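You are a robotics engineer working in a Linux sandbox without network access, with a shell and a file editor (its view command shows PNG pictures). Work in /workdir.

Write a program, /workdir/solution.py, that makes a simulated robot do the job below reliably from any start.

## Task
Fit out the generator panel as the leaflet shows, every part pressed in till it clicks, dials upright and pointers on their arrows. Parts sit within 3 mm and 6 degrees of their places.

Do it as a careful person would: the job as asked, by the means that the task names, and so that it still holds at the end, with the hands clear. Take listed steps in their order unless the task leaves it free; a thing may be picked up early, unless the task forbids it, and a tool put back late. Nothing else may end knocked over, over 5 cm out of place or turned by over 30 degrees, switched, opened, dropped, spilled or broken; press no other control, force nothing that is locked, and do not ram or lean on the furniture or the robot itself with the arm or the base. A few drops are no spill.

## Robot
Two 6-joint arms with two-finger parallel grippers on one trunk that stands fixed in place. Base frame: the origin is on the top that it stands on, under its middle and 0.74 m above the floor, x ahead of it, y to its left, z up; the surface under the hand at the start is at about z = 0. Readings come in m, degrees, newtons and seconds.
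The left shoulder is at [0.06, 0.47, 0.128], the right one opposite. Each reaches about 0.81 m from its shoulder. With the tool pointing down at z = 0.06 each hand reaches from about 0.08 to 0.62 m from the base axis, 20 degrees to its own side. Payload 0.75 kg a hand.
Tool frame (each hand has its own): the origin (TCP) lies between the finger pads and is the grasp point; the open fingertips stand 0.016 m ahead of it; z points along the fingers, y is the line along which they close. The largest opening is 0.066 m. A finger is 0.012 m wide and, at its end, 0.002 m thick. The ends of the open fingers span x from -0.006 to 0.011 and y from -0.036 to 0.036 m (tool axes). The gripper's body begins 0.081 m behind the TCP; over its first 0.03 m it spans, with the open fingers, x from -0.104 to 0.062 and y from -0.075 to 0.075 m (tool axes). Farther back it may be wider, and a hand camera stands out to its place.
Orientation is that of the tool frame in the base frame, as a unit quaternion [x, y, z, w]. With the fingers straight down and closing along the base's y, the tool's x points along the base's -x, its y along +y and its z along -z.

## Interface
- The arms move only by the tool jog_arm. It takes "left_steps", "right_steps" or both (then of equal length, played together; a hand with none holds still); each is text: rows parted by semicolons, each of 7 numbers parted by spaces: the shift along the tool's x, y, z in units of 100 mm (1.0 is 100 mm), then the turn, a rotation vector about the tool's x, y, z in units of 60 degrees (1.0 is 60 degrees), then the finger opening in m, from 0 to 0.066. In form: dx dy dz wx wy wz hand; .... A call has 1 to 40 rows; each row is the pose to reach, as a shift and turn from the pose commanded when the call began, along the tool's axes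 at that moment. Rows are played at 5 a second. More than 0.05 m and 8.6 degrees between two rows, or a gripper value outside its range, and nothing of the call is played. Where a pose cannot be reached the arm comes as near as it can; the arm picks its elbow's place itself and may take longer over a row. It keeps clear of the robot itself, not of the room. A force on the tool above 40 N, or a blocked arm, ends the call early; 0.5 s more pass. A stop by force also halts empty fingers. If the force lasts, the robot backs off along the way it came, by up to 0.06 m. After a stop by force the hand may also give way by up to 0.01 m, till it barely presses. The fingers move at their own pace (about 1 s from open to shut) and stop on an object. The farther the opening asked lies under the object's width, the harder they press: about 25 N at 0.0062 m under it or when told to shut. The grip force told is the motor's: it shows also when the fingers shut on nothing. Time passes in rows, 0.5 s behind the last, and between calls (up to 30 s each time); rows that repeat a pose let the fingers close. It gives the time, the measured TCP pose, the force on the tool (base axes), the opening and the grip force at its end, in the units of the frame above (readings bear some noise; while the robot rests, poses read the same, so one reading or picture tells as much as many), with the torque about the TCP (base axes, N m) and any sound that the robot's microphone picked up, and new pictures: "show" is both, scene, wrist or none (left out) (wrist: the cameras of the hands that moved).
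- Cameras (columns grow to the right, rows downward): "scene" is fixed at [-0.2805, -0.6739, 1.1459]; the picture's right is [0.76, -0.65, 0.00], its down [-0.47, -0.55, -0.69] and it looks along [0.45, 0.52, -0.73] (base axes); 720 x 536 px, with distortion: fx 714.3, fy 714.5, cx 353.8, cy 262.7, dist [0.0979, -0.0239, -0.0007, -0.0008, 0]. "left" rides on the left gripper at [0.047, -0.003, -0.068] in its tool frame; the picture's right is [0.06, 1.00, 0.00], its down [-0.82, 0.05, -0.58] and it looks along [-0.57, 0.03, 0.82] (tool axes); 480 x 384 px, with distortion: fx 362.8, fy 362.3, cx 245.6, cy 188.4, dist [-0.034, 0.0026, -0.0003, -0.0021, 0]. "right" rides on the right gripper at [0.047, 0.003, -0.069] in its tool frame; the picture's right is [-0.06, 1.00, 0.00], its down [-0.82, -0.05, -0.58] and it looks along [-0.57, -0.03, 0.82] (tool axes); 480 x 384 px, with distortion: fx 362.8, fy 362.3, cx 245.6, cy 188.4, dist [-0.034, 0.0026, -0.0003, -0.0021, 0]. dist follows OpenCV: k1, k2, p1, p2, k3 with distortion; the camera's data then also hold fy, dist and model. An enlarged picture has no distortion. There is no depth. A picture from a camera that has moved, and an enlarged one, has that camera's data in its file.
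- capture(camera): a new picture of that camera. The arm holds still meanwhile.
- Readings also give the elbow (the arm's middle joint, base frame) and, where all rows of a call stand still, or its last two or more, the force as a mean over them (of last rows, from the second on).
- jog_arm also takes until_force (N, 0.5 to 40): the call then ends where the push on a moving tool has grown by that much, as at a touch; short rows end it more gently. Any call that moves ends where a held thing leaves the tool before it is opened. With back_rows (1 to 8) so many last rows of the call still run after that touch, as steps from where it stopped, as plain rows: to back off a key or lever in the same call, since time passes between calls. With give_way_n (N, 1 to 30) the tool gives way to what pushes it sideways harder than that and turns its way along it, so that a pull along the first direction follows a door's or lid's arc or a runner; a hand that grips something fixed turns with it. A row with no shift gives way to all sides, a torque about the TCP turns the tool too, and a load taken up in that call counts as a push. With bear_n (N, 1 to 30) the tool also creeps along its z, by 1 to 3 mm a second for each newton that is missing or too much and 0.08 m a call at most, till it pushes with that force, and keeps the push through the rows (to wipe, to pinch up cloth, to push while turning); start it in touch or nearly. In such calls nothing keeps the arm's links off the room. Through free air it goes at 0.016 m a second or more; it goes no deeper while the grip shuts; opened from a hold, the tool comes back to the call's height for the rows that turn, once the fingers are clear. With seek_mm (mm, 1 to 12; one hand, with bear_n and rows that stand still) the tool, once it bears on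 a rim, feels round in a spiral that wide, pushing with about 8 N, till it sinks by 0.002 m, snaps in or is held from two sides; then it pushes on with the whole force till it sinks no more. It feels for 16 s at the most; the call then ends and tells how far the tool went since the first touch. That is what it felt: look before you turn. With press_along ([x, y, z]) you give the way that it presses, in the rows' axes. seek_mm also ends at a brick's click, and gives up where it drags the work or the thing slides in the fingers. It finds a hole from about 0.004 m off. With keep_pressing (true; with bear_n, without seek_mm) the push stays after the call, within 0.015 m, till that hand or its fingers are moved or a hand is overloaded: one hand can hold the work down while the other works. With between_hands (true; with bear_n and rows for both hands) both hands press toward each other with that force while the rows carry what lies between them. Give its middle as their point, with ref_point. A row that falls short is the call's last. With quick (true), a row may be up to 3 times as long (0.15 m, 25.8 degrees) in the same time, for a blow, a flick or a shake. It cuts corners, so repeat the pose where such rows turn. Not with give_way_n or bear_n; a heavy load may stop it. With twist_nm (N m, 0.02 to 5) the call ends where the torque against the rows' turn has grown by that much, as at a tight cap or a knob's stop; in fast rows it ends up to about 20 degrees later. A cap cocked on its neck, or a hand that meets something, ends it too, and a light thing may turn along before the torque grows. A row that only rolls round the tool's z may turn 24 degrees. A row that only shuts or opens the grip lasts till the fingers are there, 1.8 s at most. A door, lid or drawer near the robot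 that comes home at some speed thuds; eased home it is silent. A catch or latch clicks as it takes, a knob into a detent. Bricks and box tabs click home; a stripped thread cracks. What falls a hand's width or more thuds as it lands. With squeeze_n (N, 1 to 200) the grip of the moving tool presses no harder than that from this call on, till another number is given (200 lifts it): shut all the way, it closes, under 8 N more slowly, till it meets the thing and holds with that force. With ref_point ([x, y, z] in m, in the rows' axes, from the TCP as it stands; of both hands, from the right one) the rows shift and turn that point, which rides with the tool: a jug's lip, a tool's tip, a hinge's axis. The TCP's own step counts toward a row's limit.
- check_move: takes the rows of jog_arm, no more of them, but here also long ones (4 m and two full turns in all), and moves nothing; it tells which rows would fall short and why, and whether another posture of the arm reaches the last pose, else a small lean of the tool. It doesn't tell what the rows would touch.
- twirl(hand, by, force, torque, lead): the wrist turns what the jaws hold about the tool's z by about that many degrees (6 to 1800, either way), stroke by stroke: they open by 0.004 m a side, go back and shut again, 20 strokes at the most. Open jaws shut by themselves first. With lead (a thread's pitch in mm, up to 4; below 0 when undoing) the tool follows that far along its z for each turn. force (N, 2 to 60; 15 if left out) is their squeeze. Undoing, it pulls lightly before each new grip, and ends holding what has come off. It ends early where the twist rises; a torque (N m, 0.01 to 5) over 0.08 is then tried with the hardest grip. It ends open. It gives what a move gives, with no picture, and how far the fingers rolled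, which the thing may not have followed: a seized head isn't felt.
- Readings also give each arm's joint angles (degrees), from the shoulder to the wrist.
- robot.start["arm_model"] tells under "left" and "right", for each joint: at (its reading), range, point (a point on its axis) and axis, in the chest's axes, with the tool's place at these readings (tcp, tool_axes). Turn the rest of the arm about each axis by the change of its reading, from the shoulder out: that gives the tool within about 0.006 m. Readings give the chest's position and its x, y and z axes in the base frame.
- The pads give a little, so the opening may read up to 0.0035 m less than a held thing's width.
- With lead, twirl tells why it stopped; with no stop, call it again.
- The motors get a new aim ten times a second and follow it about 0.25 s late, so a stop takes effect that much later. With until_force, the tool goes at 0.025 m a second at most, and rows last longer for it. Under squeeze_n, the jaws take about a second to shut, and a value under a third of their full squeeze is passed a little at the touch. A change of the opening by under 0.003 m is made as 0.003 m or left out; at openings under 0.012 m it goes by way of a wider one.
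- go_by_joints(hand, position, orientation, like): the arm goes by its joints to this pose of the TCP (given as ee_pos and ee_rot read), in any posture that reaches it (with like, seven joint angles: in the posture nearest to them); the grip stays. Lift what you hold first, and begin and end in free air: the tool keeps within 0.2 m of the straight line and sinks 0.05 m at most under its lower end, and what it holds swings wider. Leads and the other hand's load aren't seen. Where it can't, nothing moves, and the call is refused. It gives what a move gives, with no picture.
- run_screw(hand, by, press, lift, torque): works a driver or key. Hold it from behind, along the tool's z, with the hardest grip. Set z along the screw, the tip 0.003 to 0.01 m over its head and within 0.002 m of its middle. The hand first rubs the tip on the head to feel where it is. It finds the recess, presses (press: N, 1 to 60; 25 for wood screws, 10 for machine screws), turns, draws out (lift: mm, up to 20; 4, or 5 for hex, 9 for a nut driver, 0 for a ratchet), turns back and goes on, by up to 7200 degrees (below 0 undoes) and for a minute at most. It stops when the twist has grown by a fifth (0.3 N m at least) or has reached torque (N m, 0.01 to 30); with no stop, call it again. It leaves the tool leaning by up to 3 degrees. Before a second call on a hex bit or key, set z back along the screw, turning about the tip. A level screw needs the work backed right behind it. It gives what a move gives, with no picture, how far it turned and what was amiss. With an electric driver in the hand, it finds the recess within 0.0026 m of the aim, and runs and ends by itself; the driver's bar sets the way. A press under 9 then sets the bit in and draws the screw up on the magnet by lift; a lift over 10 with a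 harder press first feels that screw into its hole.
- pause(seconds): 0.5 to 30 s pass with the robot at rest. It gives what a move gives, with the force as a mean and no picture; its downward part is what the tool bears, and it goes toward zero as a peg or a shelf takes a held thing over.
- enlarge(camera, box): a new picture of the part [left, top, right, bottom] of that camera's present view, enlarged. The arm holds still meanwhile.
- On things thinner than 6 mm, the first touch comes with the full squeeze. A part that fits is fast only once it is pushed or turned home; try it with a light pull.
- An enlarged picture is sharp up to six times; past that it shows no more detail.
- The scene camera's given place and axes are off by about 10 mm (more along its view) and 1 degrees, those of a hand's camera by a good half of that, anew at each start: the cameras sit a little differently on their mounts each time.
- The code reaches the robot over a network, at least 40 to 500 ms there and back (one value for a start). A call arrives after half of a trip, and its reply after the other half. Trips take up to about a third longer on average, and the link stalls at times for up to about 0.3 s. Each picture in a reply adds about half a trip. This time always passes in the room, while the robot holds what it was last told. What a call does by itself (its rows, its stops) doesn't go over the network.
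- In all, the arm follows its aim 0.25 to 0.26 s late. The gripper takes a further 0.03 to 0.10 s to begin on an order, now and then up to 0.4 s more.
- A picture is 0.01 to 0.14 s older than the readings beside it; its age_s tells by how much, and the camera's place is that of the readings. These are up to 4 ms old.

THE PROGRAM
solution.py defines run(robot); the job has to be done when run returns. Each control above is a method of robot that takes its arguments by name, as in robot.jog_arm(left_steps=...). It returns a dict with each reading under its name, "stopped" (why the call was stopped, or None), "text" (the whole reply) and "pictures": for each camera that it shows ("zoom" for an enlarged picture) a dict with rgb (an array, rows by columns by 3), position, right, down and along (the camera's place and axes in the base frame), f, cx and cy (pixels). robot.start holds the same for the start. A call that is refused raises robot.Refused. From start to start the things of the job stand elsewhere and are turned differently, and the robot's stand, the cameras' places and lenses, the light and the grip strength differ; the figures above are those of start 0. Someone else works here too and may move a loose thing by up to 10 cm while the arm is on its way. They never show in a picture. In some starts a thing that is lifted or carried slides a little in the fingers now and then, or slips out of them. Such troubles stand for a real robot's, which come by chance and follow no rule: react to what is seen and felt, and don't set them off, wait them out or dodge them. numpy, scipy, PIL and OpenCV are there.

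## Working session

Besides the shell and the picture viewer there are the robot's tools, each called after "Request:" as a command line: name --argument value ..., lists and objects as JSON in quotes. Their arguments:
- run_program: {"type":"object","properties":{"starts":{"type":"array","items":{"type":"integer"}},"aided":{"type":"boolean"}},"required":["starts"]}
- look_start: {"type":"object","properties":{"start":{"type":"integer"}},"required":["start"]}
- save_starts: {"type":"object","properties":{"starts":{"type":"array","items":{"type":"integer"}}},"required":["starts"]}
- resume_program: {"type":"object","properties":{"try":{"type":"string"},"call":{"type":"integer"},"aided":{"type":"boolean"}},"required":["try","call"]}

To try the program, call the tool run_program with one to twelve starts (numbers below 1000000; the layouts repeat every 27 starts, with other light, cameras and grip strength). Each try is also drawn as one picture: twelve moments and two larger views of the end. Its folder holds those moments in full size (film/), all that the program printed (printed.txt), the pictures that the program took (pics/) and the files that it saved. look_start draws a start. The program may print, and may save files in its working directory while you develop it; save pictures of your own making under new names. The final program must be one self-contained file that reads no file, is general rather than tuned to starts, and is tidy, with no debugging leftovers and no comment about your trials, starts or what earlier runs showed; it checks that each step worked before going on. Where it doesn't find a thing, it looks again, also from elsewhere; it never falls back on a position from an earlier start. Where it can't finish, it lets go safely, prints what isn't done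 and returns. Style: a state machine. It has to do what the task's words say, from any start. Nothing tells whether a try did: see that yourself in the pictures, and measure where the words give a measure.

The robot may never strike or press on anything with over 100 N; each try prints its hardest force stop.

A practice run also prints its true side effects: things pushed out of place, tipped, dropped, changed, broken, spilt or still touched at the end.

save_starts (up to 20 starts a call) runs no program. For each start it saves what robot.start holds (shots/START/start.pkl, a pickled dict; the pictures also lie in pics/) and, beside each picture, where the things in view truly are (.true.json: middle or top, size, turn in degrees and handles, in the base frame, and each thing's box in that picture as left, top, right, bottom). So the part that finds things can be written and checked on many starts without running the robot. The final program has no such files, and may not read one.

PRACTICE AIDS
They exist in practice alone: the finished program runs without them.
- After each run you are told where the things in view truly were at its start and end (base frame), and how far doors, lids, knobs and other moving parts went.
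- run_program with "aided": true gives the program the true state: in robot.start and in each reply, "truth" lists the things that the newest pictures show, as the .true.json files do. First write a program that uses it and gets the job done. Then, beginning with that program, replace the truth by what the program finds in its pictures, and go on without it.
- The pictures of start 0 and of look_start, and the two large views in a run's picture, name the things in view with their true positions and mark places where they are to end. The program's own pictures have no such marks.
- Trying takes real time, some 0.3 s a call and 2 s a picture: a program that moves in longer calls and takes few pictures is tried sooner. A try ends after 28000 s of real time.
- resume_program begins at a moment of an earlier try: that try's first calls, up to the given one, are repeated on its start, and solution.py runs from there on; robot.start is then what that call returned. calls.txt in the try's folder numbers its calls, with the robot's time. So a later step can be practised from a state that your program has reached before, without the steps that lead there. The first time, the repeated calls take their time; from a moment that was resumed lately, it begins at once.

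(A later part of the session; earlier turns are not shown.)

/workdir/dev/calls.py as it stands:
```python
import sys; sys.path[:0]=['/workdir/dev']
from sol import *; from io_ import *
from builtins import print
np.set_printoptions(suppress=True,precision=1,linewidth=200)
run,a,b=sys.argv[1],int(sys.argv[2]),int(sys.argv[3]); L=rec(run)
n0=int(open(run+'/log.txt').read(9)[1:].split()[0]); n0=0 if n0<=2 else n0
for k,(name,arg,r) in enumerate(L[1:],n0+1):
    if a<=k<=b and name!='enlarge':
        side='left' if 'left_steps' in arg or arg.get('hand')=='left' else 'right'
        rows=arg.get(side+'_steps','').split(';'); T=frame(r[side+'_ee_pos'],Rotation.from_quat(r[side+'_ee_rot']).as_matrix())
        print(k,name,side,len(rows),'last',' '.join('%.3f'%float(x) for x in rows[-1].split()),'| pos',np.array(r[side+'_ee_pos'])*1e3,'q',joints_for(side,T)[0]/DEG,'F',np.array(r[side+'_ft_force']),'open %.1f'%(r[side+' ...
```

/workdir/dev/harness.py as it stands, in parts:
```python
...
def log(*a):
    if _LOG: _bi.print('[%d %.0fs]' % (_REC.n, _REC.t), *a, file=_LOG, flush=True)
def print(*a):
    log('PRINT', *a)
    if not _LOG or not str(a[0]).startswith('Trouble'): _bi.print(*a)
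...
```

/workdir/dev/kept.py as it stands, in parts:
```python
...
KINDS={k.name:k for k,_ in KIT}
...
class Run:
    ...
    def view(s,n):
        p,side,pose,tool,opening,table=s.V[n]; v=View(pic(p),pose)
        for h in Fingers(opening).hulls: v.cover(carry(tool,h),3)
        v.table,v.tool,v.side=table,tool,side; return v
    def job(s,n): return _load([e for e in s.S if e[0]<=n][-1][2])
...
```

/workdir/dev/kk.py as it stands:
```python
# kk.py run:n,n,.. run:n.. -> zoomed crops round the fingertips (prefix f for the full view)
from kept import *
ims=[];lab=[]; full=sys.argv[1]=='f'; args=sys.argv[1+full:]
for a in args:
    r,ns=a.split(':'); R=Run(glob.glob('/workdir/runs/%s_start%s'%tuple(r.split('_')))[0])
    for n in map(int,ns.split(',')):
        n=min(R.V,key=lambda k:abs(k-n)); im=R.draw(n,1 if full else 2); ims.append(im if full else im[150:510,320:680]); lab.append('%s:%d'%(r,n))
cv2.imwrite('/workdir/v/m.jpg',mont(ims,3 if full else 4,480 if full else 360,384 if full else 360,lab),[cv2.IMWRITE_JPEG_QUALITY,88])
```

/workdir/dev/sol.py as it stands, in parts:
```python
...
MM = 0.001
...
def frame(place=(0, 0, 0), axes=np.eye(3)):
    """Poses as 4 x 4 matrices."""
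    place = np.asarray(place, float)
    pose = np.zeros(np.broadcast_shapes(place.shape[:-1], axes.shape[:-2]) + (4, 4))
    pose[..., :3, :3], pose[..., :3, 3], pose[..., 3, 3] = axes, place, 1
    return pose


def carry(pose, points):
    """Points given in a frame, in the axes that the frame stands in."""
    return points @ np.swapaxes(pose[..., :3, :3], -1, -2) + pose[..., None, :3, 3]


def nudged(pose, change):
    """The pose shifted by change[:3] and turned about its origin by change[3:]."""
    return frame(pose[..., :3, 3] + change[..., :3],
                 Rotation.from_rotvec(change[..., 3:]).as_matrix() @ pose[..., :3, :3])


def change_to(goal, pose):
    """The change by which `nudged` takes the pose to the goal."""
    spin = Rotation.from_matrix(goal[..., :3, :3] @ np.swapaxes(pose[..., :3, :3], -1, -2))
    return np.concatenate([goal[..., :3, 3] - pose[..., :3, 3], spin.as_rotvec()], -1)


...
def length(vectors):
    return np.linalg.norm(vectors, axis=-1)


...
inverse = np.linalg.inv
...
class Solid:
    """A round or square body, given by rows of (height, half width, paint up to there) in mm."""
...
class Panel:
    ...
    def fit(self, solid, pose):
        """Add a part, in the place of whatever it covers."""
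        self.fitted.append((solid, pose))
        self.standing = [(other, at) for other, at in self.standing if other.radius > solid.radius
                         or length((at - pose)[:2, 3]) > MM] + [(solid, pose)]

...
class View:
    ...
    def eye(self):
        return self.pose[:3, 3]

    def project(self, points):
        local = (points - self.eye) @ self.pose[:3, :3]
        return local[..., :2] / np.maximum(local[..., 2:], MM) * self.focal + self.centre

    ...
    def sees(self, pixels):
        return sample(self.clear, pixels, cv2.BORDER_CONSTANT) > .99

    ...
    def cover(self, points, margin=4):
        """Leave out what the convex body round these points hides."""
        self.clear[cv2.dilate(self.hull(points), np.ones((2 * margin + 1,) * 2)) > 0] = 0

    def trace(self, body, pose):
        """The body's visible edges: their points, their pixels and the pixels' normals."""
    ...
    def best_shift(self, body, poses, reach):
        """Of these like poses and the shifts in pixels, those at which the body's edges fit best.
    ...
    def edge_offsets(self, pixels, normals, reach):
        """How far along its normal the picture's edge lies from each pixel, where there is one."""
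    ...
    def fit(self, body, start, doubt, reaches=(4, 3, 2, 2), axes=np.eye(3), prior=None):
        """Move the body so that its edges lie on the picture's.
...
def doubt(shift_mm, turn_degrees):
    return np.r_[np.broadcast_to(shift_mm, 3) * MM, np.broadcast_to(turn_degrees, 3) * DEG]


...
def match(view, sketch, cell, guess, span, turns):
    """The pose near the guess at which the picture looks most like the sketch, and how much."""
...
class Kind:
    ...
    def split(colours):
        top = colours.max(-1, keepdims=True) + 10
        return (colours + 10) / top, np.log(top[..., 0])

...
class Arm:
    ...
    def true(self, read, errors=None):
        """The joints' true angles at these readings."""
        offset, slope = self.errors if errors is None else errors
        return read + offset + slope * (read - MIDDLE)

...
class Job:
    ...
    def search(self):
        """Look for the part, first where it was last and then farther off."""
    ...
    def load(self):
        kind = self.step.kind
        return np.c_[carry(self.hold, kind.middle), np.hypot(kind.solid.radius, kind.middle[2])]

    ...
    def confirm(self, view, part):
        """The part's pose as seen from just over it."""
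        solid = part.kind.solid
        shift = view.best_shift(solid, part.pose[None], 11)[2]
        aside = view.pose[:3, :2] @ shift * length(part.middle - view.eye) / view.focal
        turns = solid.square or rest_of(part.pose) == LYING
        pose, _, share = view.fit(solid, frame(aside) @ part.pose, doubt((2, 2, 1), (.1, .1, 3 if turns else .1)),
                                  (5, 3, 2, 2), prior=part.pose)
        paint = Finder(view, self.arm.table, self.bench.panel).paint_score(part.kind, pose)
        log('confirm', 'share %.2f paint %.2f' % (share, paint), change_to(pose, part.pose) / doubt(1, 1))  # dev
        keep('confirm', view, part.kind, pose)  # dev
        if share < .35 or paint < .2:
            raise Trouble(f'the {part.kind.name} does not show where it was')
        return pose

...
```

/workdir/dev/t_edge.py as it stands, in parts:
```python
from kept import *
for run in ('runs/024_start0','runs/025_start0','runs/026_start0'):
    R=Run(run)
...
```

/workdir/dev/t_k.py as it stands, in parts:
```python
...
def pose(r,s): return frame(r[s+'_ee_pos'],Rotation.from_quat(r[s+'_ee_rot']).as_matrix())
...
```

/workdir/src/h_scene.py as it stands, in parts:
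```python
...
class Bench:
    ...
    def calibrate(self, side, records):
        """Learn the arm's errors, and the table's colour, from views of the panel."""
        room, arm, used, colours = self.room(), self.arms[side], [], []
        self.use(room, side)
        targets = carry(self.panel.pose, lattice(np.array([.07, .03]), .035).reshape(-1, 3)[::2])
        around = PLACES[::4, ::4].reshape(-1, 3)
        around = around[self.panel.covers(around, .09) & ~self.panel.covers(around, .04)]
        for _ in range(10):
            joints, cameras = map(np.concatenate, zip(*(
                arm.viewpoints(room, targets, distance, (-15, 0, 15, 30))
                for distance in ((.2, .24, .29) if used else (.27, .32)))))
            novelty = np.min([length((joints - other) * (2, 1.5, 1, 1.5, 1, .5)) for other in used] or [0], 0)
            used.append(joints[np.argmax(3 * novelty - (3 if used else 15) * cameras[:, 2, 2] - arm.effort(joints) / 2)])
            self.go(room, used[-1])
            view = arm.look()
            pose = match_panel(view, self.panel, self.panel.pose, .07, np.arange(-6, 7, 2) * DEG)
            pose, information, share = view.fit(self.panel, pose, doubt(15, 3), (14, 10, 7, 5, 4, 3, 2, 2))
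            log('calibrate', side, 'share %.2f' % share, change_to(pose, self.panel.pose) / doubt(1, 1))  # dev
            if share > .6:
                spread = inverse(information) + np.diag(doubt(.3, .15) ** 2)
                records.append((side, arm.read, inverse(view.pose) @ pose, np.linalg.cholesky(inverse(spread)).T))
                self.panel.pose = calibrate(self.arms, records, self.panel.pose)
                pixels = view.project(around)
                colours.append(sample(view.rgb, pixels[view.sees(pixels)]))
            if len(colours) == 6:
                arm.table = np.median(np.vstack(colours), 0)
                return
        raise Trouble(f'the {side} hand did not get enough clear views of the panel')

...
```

View /workdir/v/m.jpg

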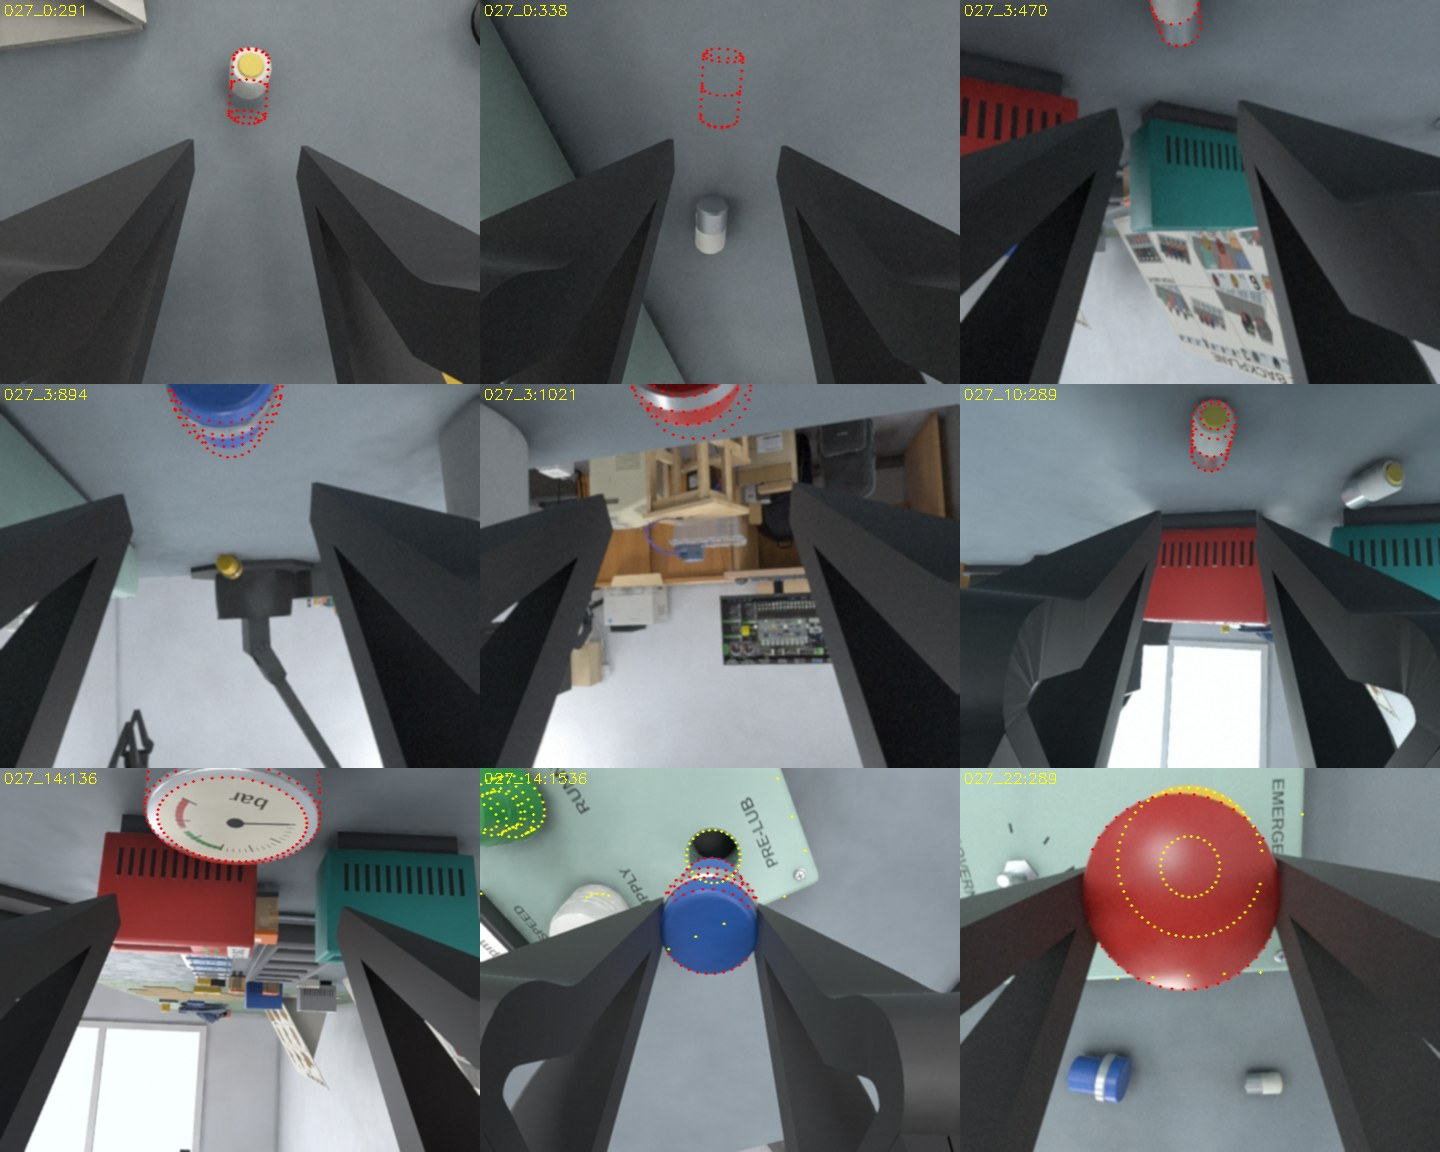

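```bash
cd /workdir && python3 dev/ins.py 'meter|gauge|buzzer|lens|button|knob' runs/027_start{0,3,10,14,22} | sed 's/start//; s/ left / L/; s/ right / R/; s/ h\.\([0-9]*\)(-\?0\.[0-9],-\?0\.[0-9],-\?[01])/ h\1/g; s/does not show where it was/??/' | cut -c1-230
```

```text
_0 114 speed meter L0: h67 f0.6/0.0 p.94(0.1,0.4) h66 f0.6/0.0 p.86(0.0,0.1) M(-0.0,0.5,-0.1) P20:25.6 h69 f0.6/0.0 p.88(0.2,0.2) M(0.2,0.2,0.0) P20!:-1.0 v.75(0.3,-0.1,1.0)
_0 152 oil gauge R15: h78 f0.8/-0.5 p.84(0.5,-0.5) h73 f0.8/0.0 p.84(-0.2,-0.3) M(-1.1,0.1,3.1) P20:1.9 P30:1.9 v.75(0.4,-3.0,-1.2) PUSH! v.76(0.6,-2.5,-2.4)
_0 192 buzzer L0: h88 p.75(-0.2,-0.6) h89 p.76(0.1,-0.0) M(0.6,-0.5,-0.1) P20:17.7 h87 p.77(-0.3,-0.1) M(-0.2,1.8,-0.8) P20!:-1.2 v.91(-0.3,-0.6,-1.3)
_0 227 mushroom button R-30: h00 p.88(-0.2,1.2) h00 p.83(0.0,-0.1) M(-1.4,1.2,0.8) P20!:-3.6 v.00(-0.5,0.2,-1.7)
_0 1226 white lens L0: h94 p.84(-0.4,0.6) h90 p.84(0.2,-0.1) M(1.2,0.1,1.3) P20!:-4.2 v.90(0.1,-0.1,-0.7)
_0 1253 green lens L0: h90 p.86(-0.3,0.1) h82 p.86(0.0,-0.1) M(0.2,-0.0,0.1) P20!:-1.9 v.92(0.1,-0.4,-0.9)
_0 1282 red lens L0: h92 p.84(0.0,-0.8) h92 p.84(0.1,0.1) M(1.4,0.4,-0.2) P20!:-3.6 v.97(-0.1,-0.5,-1.0)
_0 1353 blue button L0: h81 p.86(-0.6,0.1) h80 p.88(-0.1,-0.2) M(0.2,0.4,-0.6) P20:-3.4 v.70(0.1,-3.0,-4.0) PUSH! v.73(0.1,-2.6,-4.9)
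_0 1414 green button L0: h.73(-3.6,-1.4,-7) p.85(-0.4,-0.0) h.79(0.0,-1.5,-1) p.84(-0.0,0.1) M(-0.7,-0.4,0.3) P20:14.4 h.92(3.0,-3.6,0) p.79(0.3,0.0) M(0.5,0.5,-0.5) P20:9.8 STOP P30:4.7 v.40(-0.3,1.7,-15.6) <<the green button did
_0 1455 green button L0: h81 p.85(-0.6,0.2) h84 p.86(0.7,-0.6) M(-0.2,0.0,0.5) P20:13.1 h.86(-1.9,-4.8,-0) p.87(0.3,-0.5) <<the green button sits too far askew>>
_0 1494 green button L0: h86 p.79(-0.7,0.2) h80 p.86(0.9,-0.4) M(0.3,-0.7,0.6) P20:14.4 h.61(4.7,-8.1,3) p.85(-0.1,-0.6) <<the green button sits too far askew>>
_3 113 speed meter L-15: h.81(-2.2,6.3,-2) f0.7/-0.0 p.94(0.5,-0.7) h75 f0.7/-0.0 p.88(0.2,0.1) M(-0.1,-0.2,0.5) P20!:-7.2 v.77(-0.2,-0.8,-0.2)
_3 163 oil gauge L-15: h85 f0.8/-1.0 p.79(0.4,-0.1) h87 f0.8/-0.5 p.77(0.4,0.0) M(-0.0,-0.3,0.3) P20:23.6 h.81(1.1,-0.5,3) f0.8/-0.0 p.71(-0.2,-0.0) <<the oil gauge sits too far askew in>>
_3 204 oil gauge L0: h79 f0.7/0.0 p.83(-0.4,0.3) h75 f0.7/0.0 p.86(0.0,-0.7) M(-0.0,0.4,-0.0) P20!:-0.3 v.92(0.5,-0.5,-1.2)
_3 231 buzzer L0: h90 p.76(-0.4,-1.0) h91 p.83(1.1,-0.1) M(-1.1,-0.1,-0.0) P20:18.1 h.92(-0.8,-0.1,-2) p.83(-0.1,0.2) M(0.2,0.0,-0.6) P20!:0.1 v.91(0.1,-0.5,-1.1)
_3 268 mushroom button R15: h.77(1.1,4.5,-0) p.69(-0.3,-1.2) h76 p.85(-0.1,-0.0) M(1.2,-0.6,1.1) P20!:-1.0 v.96(-0.2,0.5,-2.0)
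_3 875 white lens L-15: h84 p.93(-0.9,-0.5) h86 p.94(0.0,-0.0) M(-0.2,0.5,-0.0) P20!:-3.2 v.90(-0.1,0.3,0.5)
_3 933 blue button L15: h.80(1.0,2.7,0) p.86(-1.3,1.2) h78 p.76(0.0,0.5) M(0.3,0.8,-0.2) P20!:-2.9 v.64(2.2,0.8,-4.4)
_3 1001 green button L0: h77 p.79(-1.8,-0.0) h82 p.77(0.5,0.1) M(0.2,0.0,0.9) P20!:-0.4 v.69(-1.3,1.4,-4.0)
_3 1148 yellow button L0: h87 p.76(-0.8,0.2) h84 p.68(-0.0,-0.1) M(0.6,-0.6,0.6) P20!:-2.1 v.76(-0.4,1.0,-3.7)
_3 1175 black knob L0: h.64(0.2,-1.5,-2) f0.9/-3.5 p.89(-0.6,-0.1) h61 f0.9/1.0 p.90(0.2,0.5) M(-0.2,-0.3,-0.8) P20:14.6 h66 f0.9/-1.5 p.89(-0.7,-1.0) M(0.5,0.1,-1.6) P20!:0.9 v.76(0.0,-0.0,1.9)
_3 1214 grey knob R0: h74 f0.9/14.5 p.68(0.2,0.6) h84 f0.8/1.0 p.79(0.9,-0.0) <<the grey knob sits too far askew in>>
_3 1242 grey knob R0: h67 f0.7/2.0 p.70(-1.3,-1.6) h71 f0.7/-1.0 p.75(0.3,-0.2) M(-0.1,0.0,0.8) P20!:-2.4 v.76(-0.4,0.5,0.8)
10 123 speed meter L0: h63 f0.8/0.0 p.89(-0.5,0.0) h.55(-0.1,-1.1,-1) f0.8/0.0 p.88(-0.0,-0.1) M(0.3,-0.4,0.7) P20!:-0.9 v.77(1.0,-0.8,-0.0)
10 151 oil gauge R30: h64 f0.8/-0.5 p.65(1.9,-1.3) h75 f0.8/-0.0 p.63(0.1,0.1) M(0.8,-0.6,0.0) P20:19.3 h.74(5.6,-4.9,13) f0.8/-1.5 p.66(-0.1,0.4) M(-0.5,0.5,2.3) P20:0.8 P30!:-1.6 v.96(-0.6,-0.2,-0.6)
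10 188 buzzer L-15: h95 p.79(0.2,0.1) h95 p.74(0.1,0.0) M(-0.0,-0.2,0.8) P20!:-1.0 v.00(-0.2,-0.6,-1.4)
10 216 mushroom button R0: h98 p.88(-0.1,-0.9) h00 p.89(-0.7,0.3) M(0.2,0.8,-0.1) P20:16.8 h.97(-1.7,-0.2,-3) p.88(-0.5,-0.1) M(-0.2,0.6,2.5) P20!:-1.9 v.97(0.7,0.2,-2.0)
10 774 blue button L0: h66 p.68(0.4,-0.8) h.88(-9.8,-3.0,-24) p.79(0.1,-0.2) M(-1.1,0.7,-0.2) P20:13.2 h.74(1.5,-19.1,-9) p.74(-0.3,0.4) <<the blue button sits too far askew >>
10 831 blue button L0: h.86(-3.6,-0.3,-6) p.88(0.1,-0.7) h87 p.79(0.2,-0.1) M(0.1,-0.5,0.5) P20:12.6 h.93(4.9,-6.9,0) p.76(-0.0,0.1) <<the blue button sits too far askew >>
10 892 blue button L0: h60 p.69(0.3,-0.8) h.89(-12.8,-4.1,-30) p.68(0.3,0.1) M(-0.6,-0.1,-0.2) P20:12.4 h.59(-1.4,-12.3,2) p.77(-0.6,-0.0) <<the blue button sits too far askew >>
10 949 blue button L0: h87 p.80(0.5,-0.6) h.61(-0.5,1.9,2) p.84(0.0,-0.3) M(0.4,0.7,0.6) P20!:-4.2 v.62(-2.6,3.2,-5.7)
10 1040 green button L0: h.60(-0.5,2.6,3) p.76(0.3,-0.5) h66 p.74(-0.1,-0.2) M(-0.2,0.4,-0.2) P20!:-3.6 v.61(-1.9,2.0,-5.4)
10 1113 red button L0: h.90(-5.9,-5.2,-19) p.78(0.4,-0.5) h.83(1.3,1.9,5) p.78(-0.3,-0.5) M(0.5,0.1,-1.1) P20:17.8 h.76(1.1,-0.7,2) p.76(0.1,0.1) M(0.2,-0.1,-1.9) P20:14.8 h69 p.76(-0.0,-0.3) M(-0.1,0.4,-0.4) P20:17.9 h.86(-6.0,0.
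14 108 speed meter L0: h60 f0.8/-0.0 p.83(-1.5,-0.1) h70 f0.8/-0.0 p.77(-0.6,-0.3) M(0.3,-0.9,0.0) P20:25.3 h72 f0.8/-0.0 p.78(-0.0,0.2) M(0.0,-0.1,-2.1) P20!:-1.6 v.67(-2.0,-0.1,-0.1)
14 175 oil gauge L0: h80 f0.8/-0.5 p.83(0.0,0.5) h82 f0.8/-0.0 p.83(-0.2,-0.4) M(-1.0,-0.1,1.0) P20:23.8 h.79(2.2,-1.6,4) f0.7/-0.0 p.79(0.1,0.2) M(0.2,-1.0,2.0) P20:1.4 P30:0.7 v.73(0.8,-0.7,-0.9) PUSH! v.84(0.2,-0.2,-1.6)
14 224 buzzer L0: h89 p.80(-0.7,0.1) h92 p.77(-0.4,0.2) M(1.0,0.1,1.0) P20!:-0.1 v.92(-0.1,-0.3,-1.1)
14 252 mushroom button R15: h78 p.69(-0.6,-0.9) h82 p.82(-0.2,0.1) M(-0.1,-0.5,5.4) P20!:-1.0 v.80(-0.4,0.9,-2.6)
14 707 white lens L0: h80 p.78(-1.2,-0.3) h84 p.84(0.3,-0.2) M(0.8,0.8,-0.5) P20:3.1 STOP P30:-1.5 v.50(3.6,0.7,2.5) PUSH v.71(3.1,1.8,3.5) STOP PUSH v.68(2.7,1.3,2.6) STOP PUSH v.93(0.1,0.3,0.1) <<the white lens did not click in>
14 1079 green lens L0: h96 p.82(-0.9,-0.9) h93 p.62(0.3,-0.1) M(-0.5,-0.2,0.6) P20:3.7 STOP P30:-6.1 v.63(0.7,-0.2,-4.6) PUSH v.71(0.6,1.8,-7.2) PUSH v.66(2.6,1.4,1.9) PUSH v.56(2.4,1.7,1.2) <<the green lens did not click in>>
14 1534 blue button L0: h87 p.32(0.4,0.4) <<the panel does not show where it wa>>
14 1562 blue button L0: h85 p.38(-1.4,-0.6) <<the panel does not show where it wa>>
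14 1588 blue button L0: h61 p.36(-1.4,0.3) <<the panel does not show where it wa>>
14 1613 blue button L0: h66 p.43(-0.9,0.1) <<the panel does not show where it wa>>
14 1638 blue button L0: h86 p.37(-2.2,-1.1) <<the panel does not show where it wa>>
14 1663 blue button L0: h.86(-3.5,-1.4,-7) p.34(-1.7,-1.1) <<the panel does not show where it wa>>
14 1712 blue button L0: h86 p.39(-1.2,-0.0) <<the panel does not show where it wa>>
14 1738 blue button L0: h.79(-3.5,-1.2,-7) p.37(-0.6,-0.1) <<the panel does not show where it wa>>
14 1784 blue button L0: h62 p.37(-2.1,-0.5) <<the panel does not show where it wa>>
22 105 speed meter L0: h70 f0.8/0.0 p.90(-0.6,0.4) h66 f0.8/0.0 p.83(0.1,0.1) M(0.1,-0.2,-0.2) P20!:-0.5 v.71(0.1,-0.0,-1.2)
22 172 oil gauge L-15: h77 f0.8/-0.5 p.87(-0.9,0.6) h79 f0.8/-0.0 p.87(0.1,0.1) M(0.4,-0.3,0.3) P20!:-0.5 v.85(-0.1,-0.0,-1.4)
22 244 buzzer L0: h88 p.78(-0.0,-0.3) h88 p.80(0.4,0.1) M(-0.1,0.0,-1.3) P20:11.4 P30:7.9 v.95(-0.2,-0.1,-0.1) PUSH! v.93(0.0,-0.4,-1.2)
22 285 mushroom button R-15: h97 p.00(0.0,0.0) <<the panel does not show where it wa>>
22 313 mushroom button R-15: h97 p.00(0.0,0.0) <<the panel does not show where it wa>>
22 337 mushroom button R-15: h97 p.00(0.0,0.0) <<the panel does not show where it wa>>
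22 367 mushroom button R-15: h00 p.00(0.0,0.0) <<the panel does not show where it wa>>
22 394 mushroom button R15: h77 p.86(-0.4,-0.8) h73 p.85(-0.3,0.7) M(0.2,-0.1,7.9) P20!:-0.4 v.00(1.0,-0.1,-1.1)
```

```bash
cd /workdir && python3 dev/calls.py runs/027_start0 667 671 | cut -c1-200; grep -A3 -B1 "out of reach" runs/027_start0/log.txt | cut -c1-330 | head -8; python3 dev/calls.py runs/027_start0 1018 1031 | cut -c1-200; sed -n '1026,1036p' runs/027_start0/calls.txt | cut -c1-100; grep -B3 -A12 "left the tool" runs/027_start22/log.txt | cut -c1-200 | head -40
```

```text
668 jog_arm left 4 last 0.189 -0.011 0.143 0.007 -0.022 -0.004 0.005 | pos [263.4 370.7  40. ] q [ 17.7  -5.6 158.9 -69.9  56.4 147.5] F [3.9 1.1 7.4] open 11.8  
669 go_by_joints left 1 last  | pos [261.9 370.5  39.2] q [ 17.6  -5.5 159.  -69.7  56.4 147.2] F [-6.4 -0.4 -0.2] open 11.8  
670 jog_arm left 4 last -0.121 0.025 -0.091 -0.007 -0.003 0.011 0.005 | pos [263.5 371.3  50. ] q [ 17.7  -8.6 158.2 -67.3  57.8 142.8] F [ -1.3  -0.6 -10.1] open 11.8  
671 jog_arm left 2 last -0.067 0.002 -0.050 -0.001 -0.001 0.000 0.005 | pos [263.4 370.7  58.6] q [ 17.6 -11.  157.7 -65.8  59.  140. ] F [ 2.5 -2.7 -8.2] open 11.8  
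[667 1266s] hold 1 share 0.75 [ 0.72 -0.22 -1.72 -0.14  1.74  0.2 ] opening 11.8
[668 1268s]    < jog_arm left hand out of reach, approached as far as the arm can: row 4 (row 4: the arm would meet the robot's body; short by 0.004 m and 0.0 degrees)
[669 1270s] PRINT Trouble: the left arm was halted: out of reach
[669 1270s] == recover bulb cpu 81
[671 1272s] == set_down bulb cpu 81
[674 1280s] hold 1 share 0.69 [-0.6  -0.05  1.77  0.4  -1.76 -0.52] opening 11.8
--
[1027 2008s] == recover bulb cpu 143
1018 jog_arm left 2 last 0.007 0.026 0.076 -0.014 0.001 -0.003 0.005 | pos [255.2 126.   99.2] q [ -63.7   10.7  101.6    7.1   66.9 -111.3] F [ 4.6 -4.  21.3] open 12.3  
1019 jog_arm left 18 last -0.000 0.000 0.000 0.000 -0.000 0.000 0.005 | pos [257.3 128.2  92.6] q [ -63.3   10.9  102.7    7.2   65.5 -111.3] F [ 3.5  1.2 26.4] open 12.0  {'bear_n': 20}
1020 go_by_joints left 1 last  | pos [257.3 128.4  92.8] q [ -63.4   10.9  102.7    7.4   65.5 -111.4] F [-0.6  0.7  2. ] open 11.8  
1021 jog_arm left 4 last -0.013 -0.022 -0.196 0.015 0.007 -0.001 0.005 | pos [256.6 128.7 101.8] q [ -63.4   10.4  101.5    7.    67.7 -111.1] F [ 0.   1.5 -8.8] open 11.8  
1022 jog_arm left 2 last -0.003 -0.002 -0.040 -0.000 0.001 -0.000 0.005 | pos [256.5 129.  105.2] q [ -63.3   10.1  101.2    7.    68.2 -111. ] F [-0.6  1.1 -8.7] open 11.8  
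1024 jog_arm left 5 last 0.187 0.062 0.215 -0.031 -0.362 0.031 0.005 | pos [242.8 119.6  95.8] q [ -74.4   17.9   95.8   24.7   79.  -126. ] F [-3.5 14.1 -1.7] open 11.8  
1025 jog_arm left 2 last 0.033 0.025 0.080 -0.004 -0.007 0.002 0.005 | pos [242.3 118.   91.3] q [ -74.8   18.5   96.    25.2   78.5 -127.1] F [ 0.8 -1.4  4.6] open 11.8  
1026 jog_arm left 2 last 0.008 0.012 0.038 -0.006 0.001 0.003 0.005 | pos [242.8 117.7  90.9] q [ -74.9   18.6   96.1   25.6   78.3 -127.3] F [  0.4 -10.2  14.4] open 11.8  
1027 jog_arm left 18 last -0.000 0.000 0.000 -0.000 0.000 0.000 0.005 | pos [231.8 106.   67.1] q [ -77.    20.7   97.7   26.5   73.8 -129.9] F [ 0.7 -1.4  3. ] open 11.8 stopped in row 18 (left hand)
1028 jog_arm left 4 last -0.079 -0.028 -0.180 0.013 0.010 -0.007 0.005 | pos [231.8 106.   67.2] q [ -77.    20.7   97.8   26.5   73.6 -130. ] F [ 0.9 -2.5  1. ] open 11.8  
1029 jog_arm left 25 last 0.000 -0.000 -0.000 0.000 0.000 -0.000 0.005 | pos [231.8 106.   67.2] q [ -77.    20.7   97.8   26.5   73.6 -130. ] F [ 0.2 -2.5  2.1] open 11.8  {'bear_n': 3}
1030 jog_arm left 4 last -0.079 -0.028 -0.180 0.013 0.010 -0.007 0.005 | pos [231.8 106.   67.2] q [ -77.    20.7   97.8   26.5   73.6 -130. ] F [ 0.2 -2.5 -0.2] open 11.8  
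1031 jog_arm left 4 last -0.079 -0.028 -0.180 0.013 0.010 -0.007 0.005 | pos [230.8 107.2  74.6] q [ -77.    19.9   97.3   26.2   74.9 -129.1] F [-1.7  0.9 -8. ] open 11.8  
1026 1996.0 s jog_arm
1027 2007.7 s jog_arm
1028 2009.2 s jog_arm
1029 2010.6 s jog_arm
1030 2012.0 s jog_arm
1031 2014.1 s jog_arm
1032 2015.4 s jog_arm
1033 2021.1 s jog_arm
1034 2024.2 s jog_arm
1035 2024.5 s enlarge
1036 2027.0 s jog_arm
[145 281s] leg oil gauge [169. -61.  18.] 1.0 left lean -15 0.052000000000000005 0.016 gap 20.2 None [0. 0. 1.]
[148 290s] confirm share 0.93 paint 0.73 [ 0.7  -0.01  0.71  0.   -0.   -0.  ]
[152 295s] at grasp [ 0.43 -0.06 -0.61  0.02  0.14  0.11]
[155 300s]    < jog_arm stopped in row 4 (left hand): the held thing left the tool; the commanded pose is now the measured one
[156 301s] PRINT Trouble: the left arm was halted: stopped in row 4 (left hand): the held thing left the tool; the commanded pose is now the measured one
[156 301s] == recover oil gauge cpu 32
[158 303s] == choose oil gauge cpu 32
[158 303s] == search oil gauge cpu 32
[160 305s] study left [('oil gauge', 0.75, 1.0), ('white lens', 0.63, 1.0), ('red button', 0.24, 1.0)]
[160 305s] == choose oil gauge cpu 33
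[160 305s] == examine oil gauge cpu 33
[162 308s] study left [('oil gauge', 0.71, 1.0), ('red button', 0.36, 0.1)]
[162 308s] == pick oil gauge cpu 34
[162 308s] leg oil gauge [159. -45.  18.] 1.0 left lean -15 0.052000000000000005 0.016 gap 21.2 None [0. 0. 1.]
[164 312s] confirm share 0.87 paint 0.80 [ 0.    0.91  0.6   0.   -0.01  0.  ]
[168 317s] at grasp [ 1.61  0.52  0.18 -0.07 -0.38  0.16]
[172 322s] hold 1 share 0.84 [-0.12  0.08 -0.78  0.05 -0.43  0.02] opening 50.0
```

```bash
cd /workdir && grep -hE "confirm|verify" runs/027_start3/log.txt | awk '{n=substr($1,2)+0; if(n>890&&n<1260) printf "%d:%s ", n,$3}'; python3 dev/kk.py 027_3:933,938,947,1001,1006,1013,1175,1181 027_10:774,779,954,963
```

```text
894:confirm 903:confirm 925:confirm 946:== 947:verify 951:confirm 972:confirm 993:confirm 1014:== 1015:verify 1021:confirm 1030:confirm 1039:confirm 1048:confirm 1057:confirm 1066:confirm 1075:confirm 1084:confirm 1093:confirm 1099:confirm 1120:confirm 1140:confirm 1161:== 1162:verify 1167:confirm 1197:== 1198:verify 1206:confirm 1234:confirm 1255:== 1256:verify 
```

View /workdir/v/m.jpg

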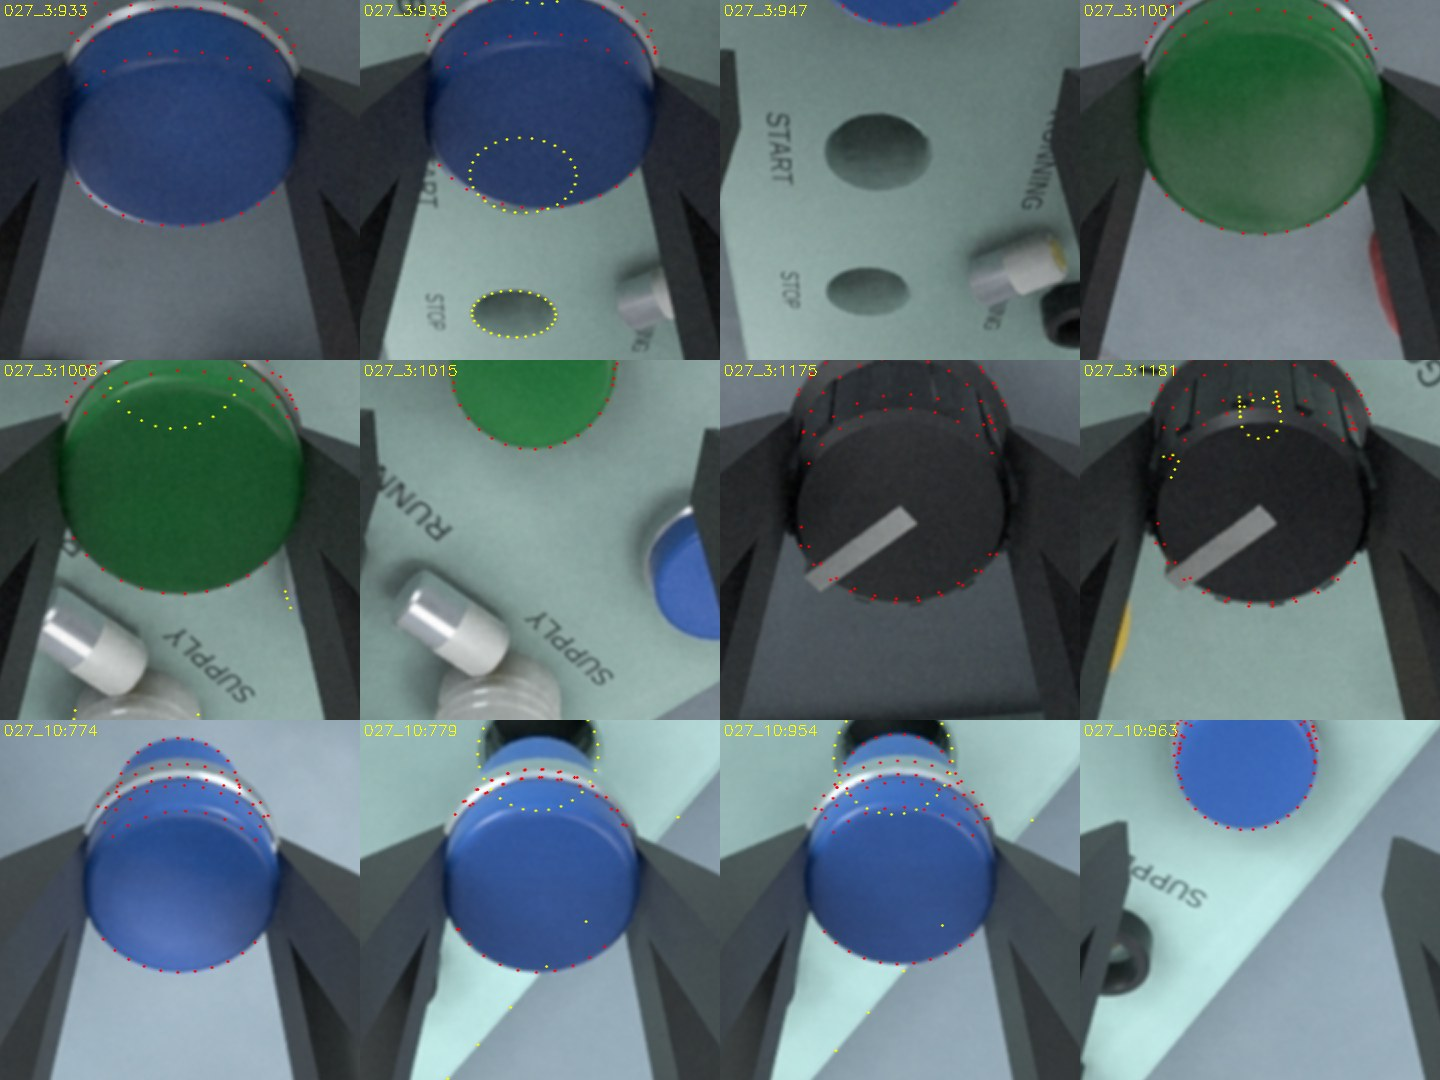

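```bash
cd /workdir && python3 - <<'E'
import json
j=json.load(open('shots/3/pics/000_scene.true.json'))
for t in j['things'][:6]+j['things'][9:10]+j['things'][-1:]: print(t['name'],t.get('size'),t.get('centre'),t.get('tilt'))
E
cat > dev/sfit2.py <<'E'
from kept import *; import re,random
M=dict(
 meter=([22,28.3,23.9,38.6,20.4,39],lambda a,z,b,y,f,h:[(0,a),(z,a),(z,b),(y,b),(h,f),(h,0)]),
 gauge=([22.5,28,26,38,22.3,39],lambda a,z,b,y,f,h:[(0,a),(z,a),(z,b),(y,b),(h,f),(h,0)]),
 buzzer=([11,19.7,15,31.5,11.8,10.05,7.75,6,3.8,33],lambda a,z,b,y,c,d,e,f,g,h:[(0,a),(z,a),(z,b),(y,b),(h,c),(h,d),(h,e),(h,f),(h,g),(h,0)]),
 mushroom=([11,19.7,14.5,32.5,20,43],lambda a,z,b,x,d,w:[(0,a),(z,a),(z,b),(x,b),(x,d),(w,d),(48,0)]),
 knob=([14.5,2,12.2,17,11.1,18],lambda a,z,b,y,c,h:[(0,a),(z,a),(z,b),(y,b),(h,c),(h,0)]),
 lens=([14.15,19,14.15,26.2,12.6],lambda a,z,b,y,c:[(0,a),(z,b),(y,c),(29,0)]),
 bulb=([6.3,11.5,6.4,22.3,6.5,23.8,4.3],lambda a,z,b,y,c,h,d:[(0,a-.8),(1,a),(z,b),(y,c),(h,d),(24,0)]),
 button=([11,20,14.9,24.6,14,32],lambda a,z,b,y,c,h:[(0,a),(z,a),(z,b),(y,b),(y,c),(h,c),(33,0)]))
def short(n): return 'mushroom' if 'mush' in n else n.split()[-1]
runs=['runs/027_start%d'%s for s in (0,3,10,14,22)]+['runs/025_start0','runs/026_start0']; D=collections.defaultdict(list)
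for run in runs:
    R=Run(run); lines=collections.defaultdict(list); prev=''
    for l in open(run+'/log.txt'):
        m=re.match(r'\[(\d+) \d+s\] (confirm|hold|panel|at grasp|==)(.*)',l)
        if not m: continue
        n,tag,t=int(m[1]),m[2],m[3]; first=prev=='at grasp'; prev=tag
        if tag in('==','at grasp'): continue
        sh=float(re.search(r'share (\S+)',t)[1]); ch=np.array(re.search(r'\[(.*)\]',t)[1].split(),float)*doubt(1,1); e=[e for e in R.K if e[0]==n and e[1]==tag][0]
        if tag=='confirm' and sh>.6: D[short(e[2])].append((R,n,nudged(e[3],-ch*(0,0,1,1,1,0)),doubt((3,3,.7),(.2,.2,3)),'c',None))
        if tag=='hold' and first:
            tool=R.V[n][3]; D[short(e[2])].append((R,n,tool@nudged(inverse(tool)@e[3],-ch),doubt((1.2,1.2,.8),(.5,.5,1.5)),'h',None))
        if tag=='panel' and sh>.78:
            held=[h for h in R.K if h[0]==n and h[1]=='hold'][0]; P=R.job(n).bench.panel
            for so,at in P.standing:
                k=[k for k in KINDS.values() if k.solid is so]
                if k: D[short(k[0].name)].append((R,n,e[3]@at,doubt((.4,.4,.4),(.2,.2,.5)),'s',held))
for name in sys.argv[1:]:
    th,f=M[name]; th=np.array(th,float); mk=lambda t:Solid(*[(*r,'red') for r in f(*t)],square=name=='meter'); V=[]; random.seed(0); random.shuffle(D[name]); cnt=collections.Counter()
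    for R,n,P,db,tag,held in D[name]:
        if cnt[tag]>=20: continue
        v=R.view(n)
        if held: v.cover(carry(held[3],KINDS[held[2]].solid.rims[0]))
        if v.sees(v.project(carry(P,mk(th).rims[0]))).mean()<.6: continue
        s=mk(th); cnt[tag]+=1; sh=v.best_shift(s,P[None],8 if tag!='s' else 2)[2]
        V.append([v,frame(v.pose[:3,:2]@sh*length(P[:3,3]-v.eye)/v.focal)@P,P,db,tag])
    th0=th.copy()
    for reach in (5,4,3,3,2,2,2):
        s=mk(th); ds=[mk(th+1e-3*u) for u in np.eye(len(th))]; H=np.eye(len(th))/.5**2; g=(th0-th)/.5**2; SH=[]
        for e in V:
            v,db=e[0],e[3]; e[1],I,sh=v.fit(s,e[1],db,(reach,),prior=e[2]); P=e[1]; SH.append(sh)
            pts,px,nn=v.trace(s,P)
            if len(pts)<12: continue
            off,found=v.edge_offsets(px,nn,reach); pull=np.stack([((v.project(pts+k)-px)*nn).sum(1) for k in np.eye(3)*1e-5],1)/1e-5; J=[]
            for d in ds:
                p2=v.trace(d,P)[0]; J.append((pull*(p2-pts)).sum(1)/1e-3 if p2.shape==pts.shape and abs(p2-pts).max()<1e-4 else 0*off)
            J=np.array(J).T; C=np.c_[pull,np.cross(pts-P[:3,3],pull)]; w=.5*found/(1+(off/(reach/3))**2)**2; B=np.diag(1/db**2); Ci=inverse((C.T*w)@C+B); X=(C.T*w)@J
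            H+=(J.T*w)@J-X.T@Ci@X; g+=J.T@(w*off)-X.T@Ci@(C.T@(w*off)+B@change_to(e[2],P))
        th+=np.linalg.solve(H,g)
    print(name,dict(cnt),th0,'->',th)
    for t in 'chs':
        z=[change_to(e[1],e[2])[2]/MM for e in V if e[4]==t]
        if z: print('   ',t,'dz %.2f +- %.2f'%(np.mean(z),np.std(z)),'share %.2f'%np.mean([s for s,e in zip(SH,V) if e[4]==t]),end='')
    print()
E
timeout 550 python3 dev/sfit2.py button bulb lens knob meter gauge buzzer mushroom
```

```text
generator panel [0.32, 0.21, 0.066] [0.32, 0.11, 0.033] 0
square speed meter [0.048, 0.048, 0.039] [0.553, 0.396, 0.02] 0
round oil gauge [0.052, 0.052, 0.039] [0.6, -0.208, 0.02] 0
alarm buzzer [0.03, 0.03, 0.033] [0.262, 0.424, 0.017] 0
red mushroom button [0.04, 0.04, 0.048] [0.365, -0.105, 0.024] 0
panel bulb [0.013, 0.013, 0.024] [0.131, 0.265, 0.007] 90
white lamp lens [0.028, 0.028, 0.029] [0.124, 0.048, 0.014] 0
red push button [0.027, 0.027, 0.033] [0.029, -0.134, 0.013] 83
button {'h': 20, 's': 9, 'c': 20} [11.  20.  14.9 24.6 14.  32. ] -> [10.82 19.69 14.5  24.18 13.48 32.13]
    c dz -0.80 +- 0.78 share 0.82    h dz 0.63 +- 0.71 share 0.84    s dz 0.15 +- 0.13 share 0.79
bulb {'h': 20, 'c': 20, 's': 19} [ 6.3 11.5  6.4 22.3  6.5 23.8  4.3] -> [ 6.26 11.76  6.53 22.26  6.47 23.63  4.09]
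    c dz -0.16 +- 0.26 share 0.83    h dz 0.20 +- 0.40 share 0.80    s dz 0.07 +- 0.06 share 0.76
lens {'h': 7, 'c': 7, 's': 4} [14.15 19.   14.15 26.2  12.6 ] -> [14.11 18.48 14.09 26.19 12.49]
    c dz -0.73 +- 0.92 share 0.89    h dz 0.46 +- 0.67 share 0.87    s dz 0.14 +- 0.07 share 0.92
knob {'c': 3, 'h': 3} [14.5  2.  12.2 17.  11.1 18. ] -> [14.53  1.37 12.06 16.93 11.06 18.23]
    c dz -0.12 +- 0.49 share 0.80    h dz 0.13 +- 0.30 share 0.75
meter {'s': 10, 'h': 6, 'c': 5} [22.  28.3 23.9 38.6 20.4 39. ] -> [21.93 28.34 23.74 38.47 20.62 39.47]
    c dz -0.58 +- 0.63 share 0.84    h dz 0.33 +- 0.32 share 0.80    s dz -0.01 +- 0.24 share 0.77
gauge {'h': 10, 'c': 10, 's': 7} [22.5 28.  26.  38.  22.3 39. ] -> [22.61 27.55 25.96 38.18 22.19 39.16]
    c dz 0.16 +- 0.90 share 0.87    h dz 0.52 +- 0.36 share 0.74    s dz -0.25 +- 0.17 share 0.76
buzzer {'s': 9, 'h': 6, 'c': 6} [11.   19.7  15.   31.5  11.8  10.05  7.75  6.    3.8  33.  ] -> [11.02 19.24 14.98 31.43 11.77  9.95  7.74  5.92  3.69 33.28]
    c dz -0.05 +- 0.55 share 0.94    h dz 0.80 +- 0.14 share 0.93    s dz -0.18 +- 0.15 share 0.89
mushroom {'h': 10, 's': 2, 'c': 10} [11.  19.7 14.5 32.5 20.  43. ] -> [10.88 19.93 14.41 32.76 19.88 42.81]
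    c dz -0.38 +- 0.98 share 0.96    h dz 0.49 +- 0.76 share 0.89    s dz 0.05 +- 0.01 share 0.82
```

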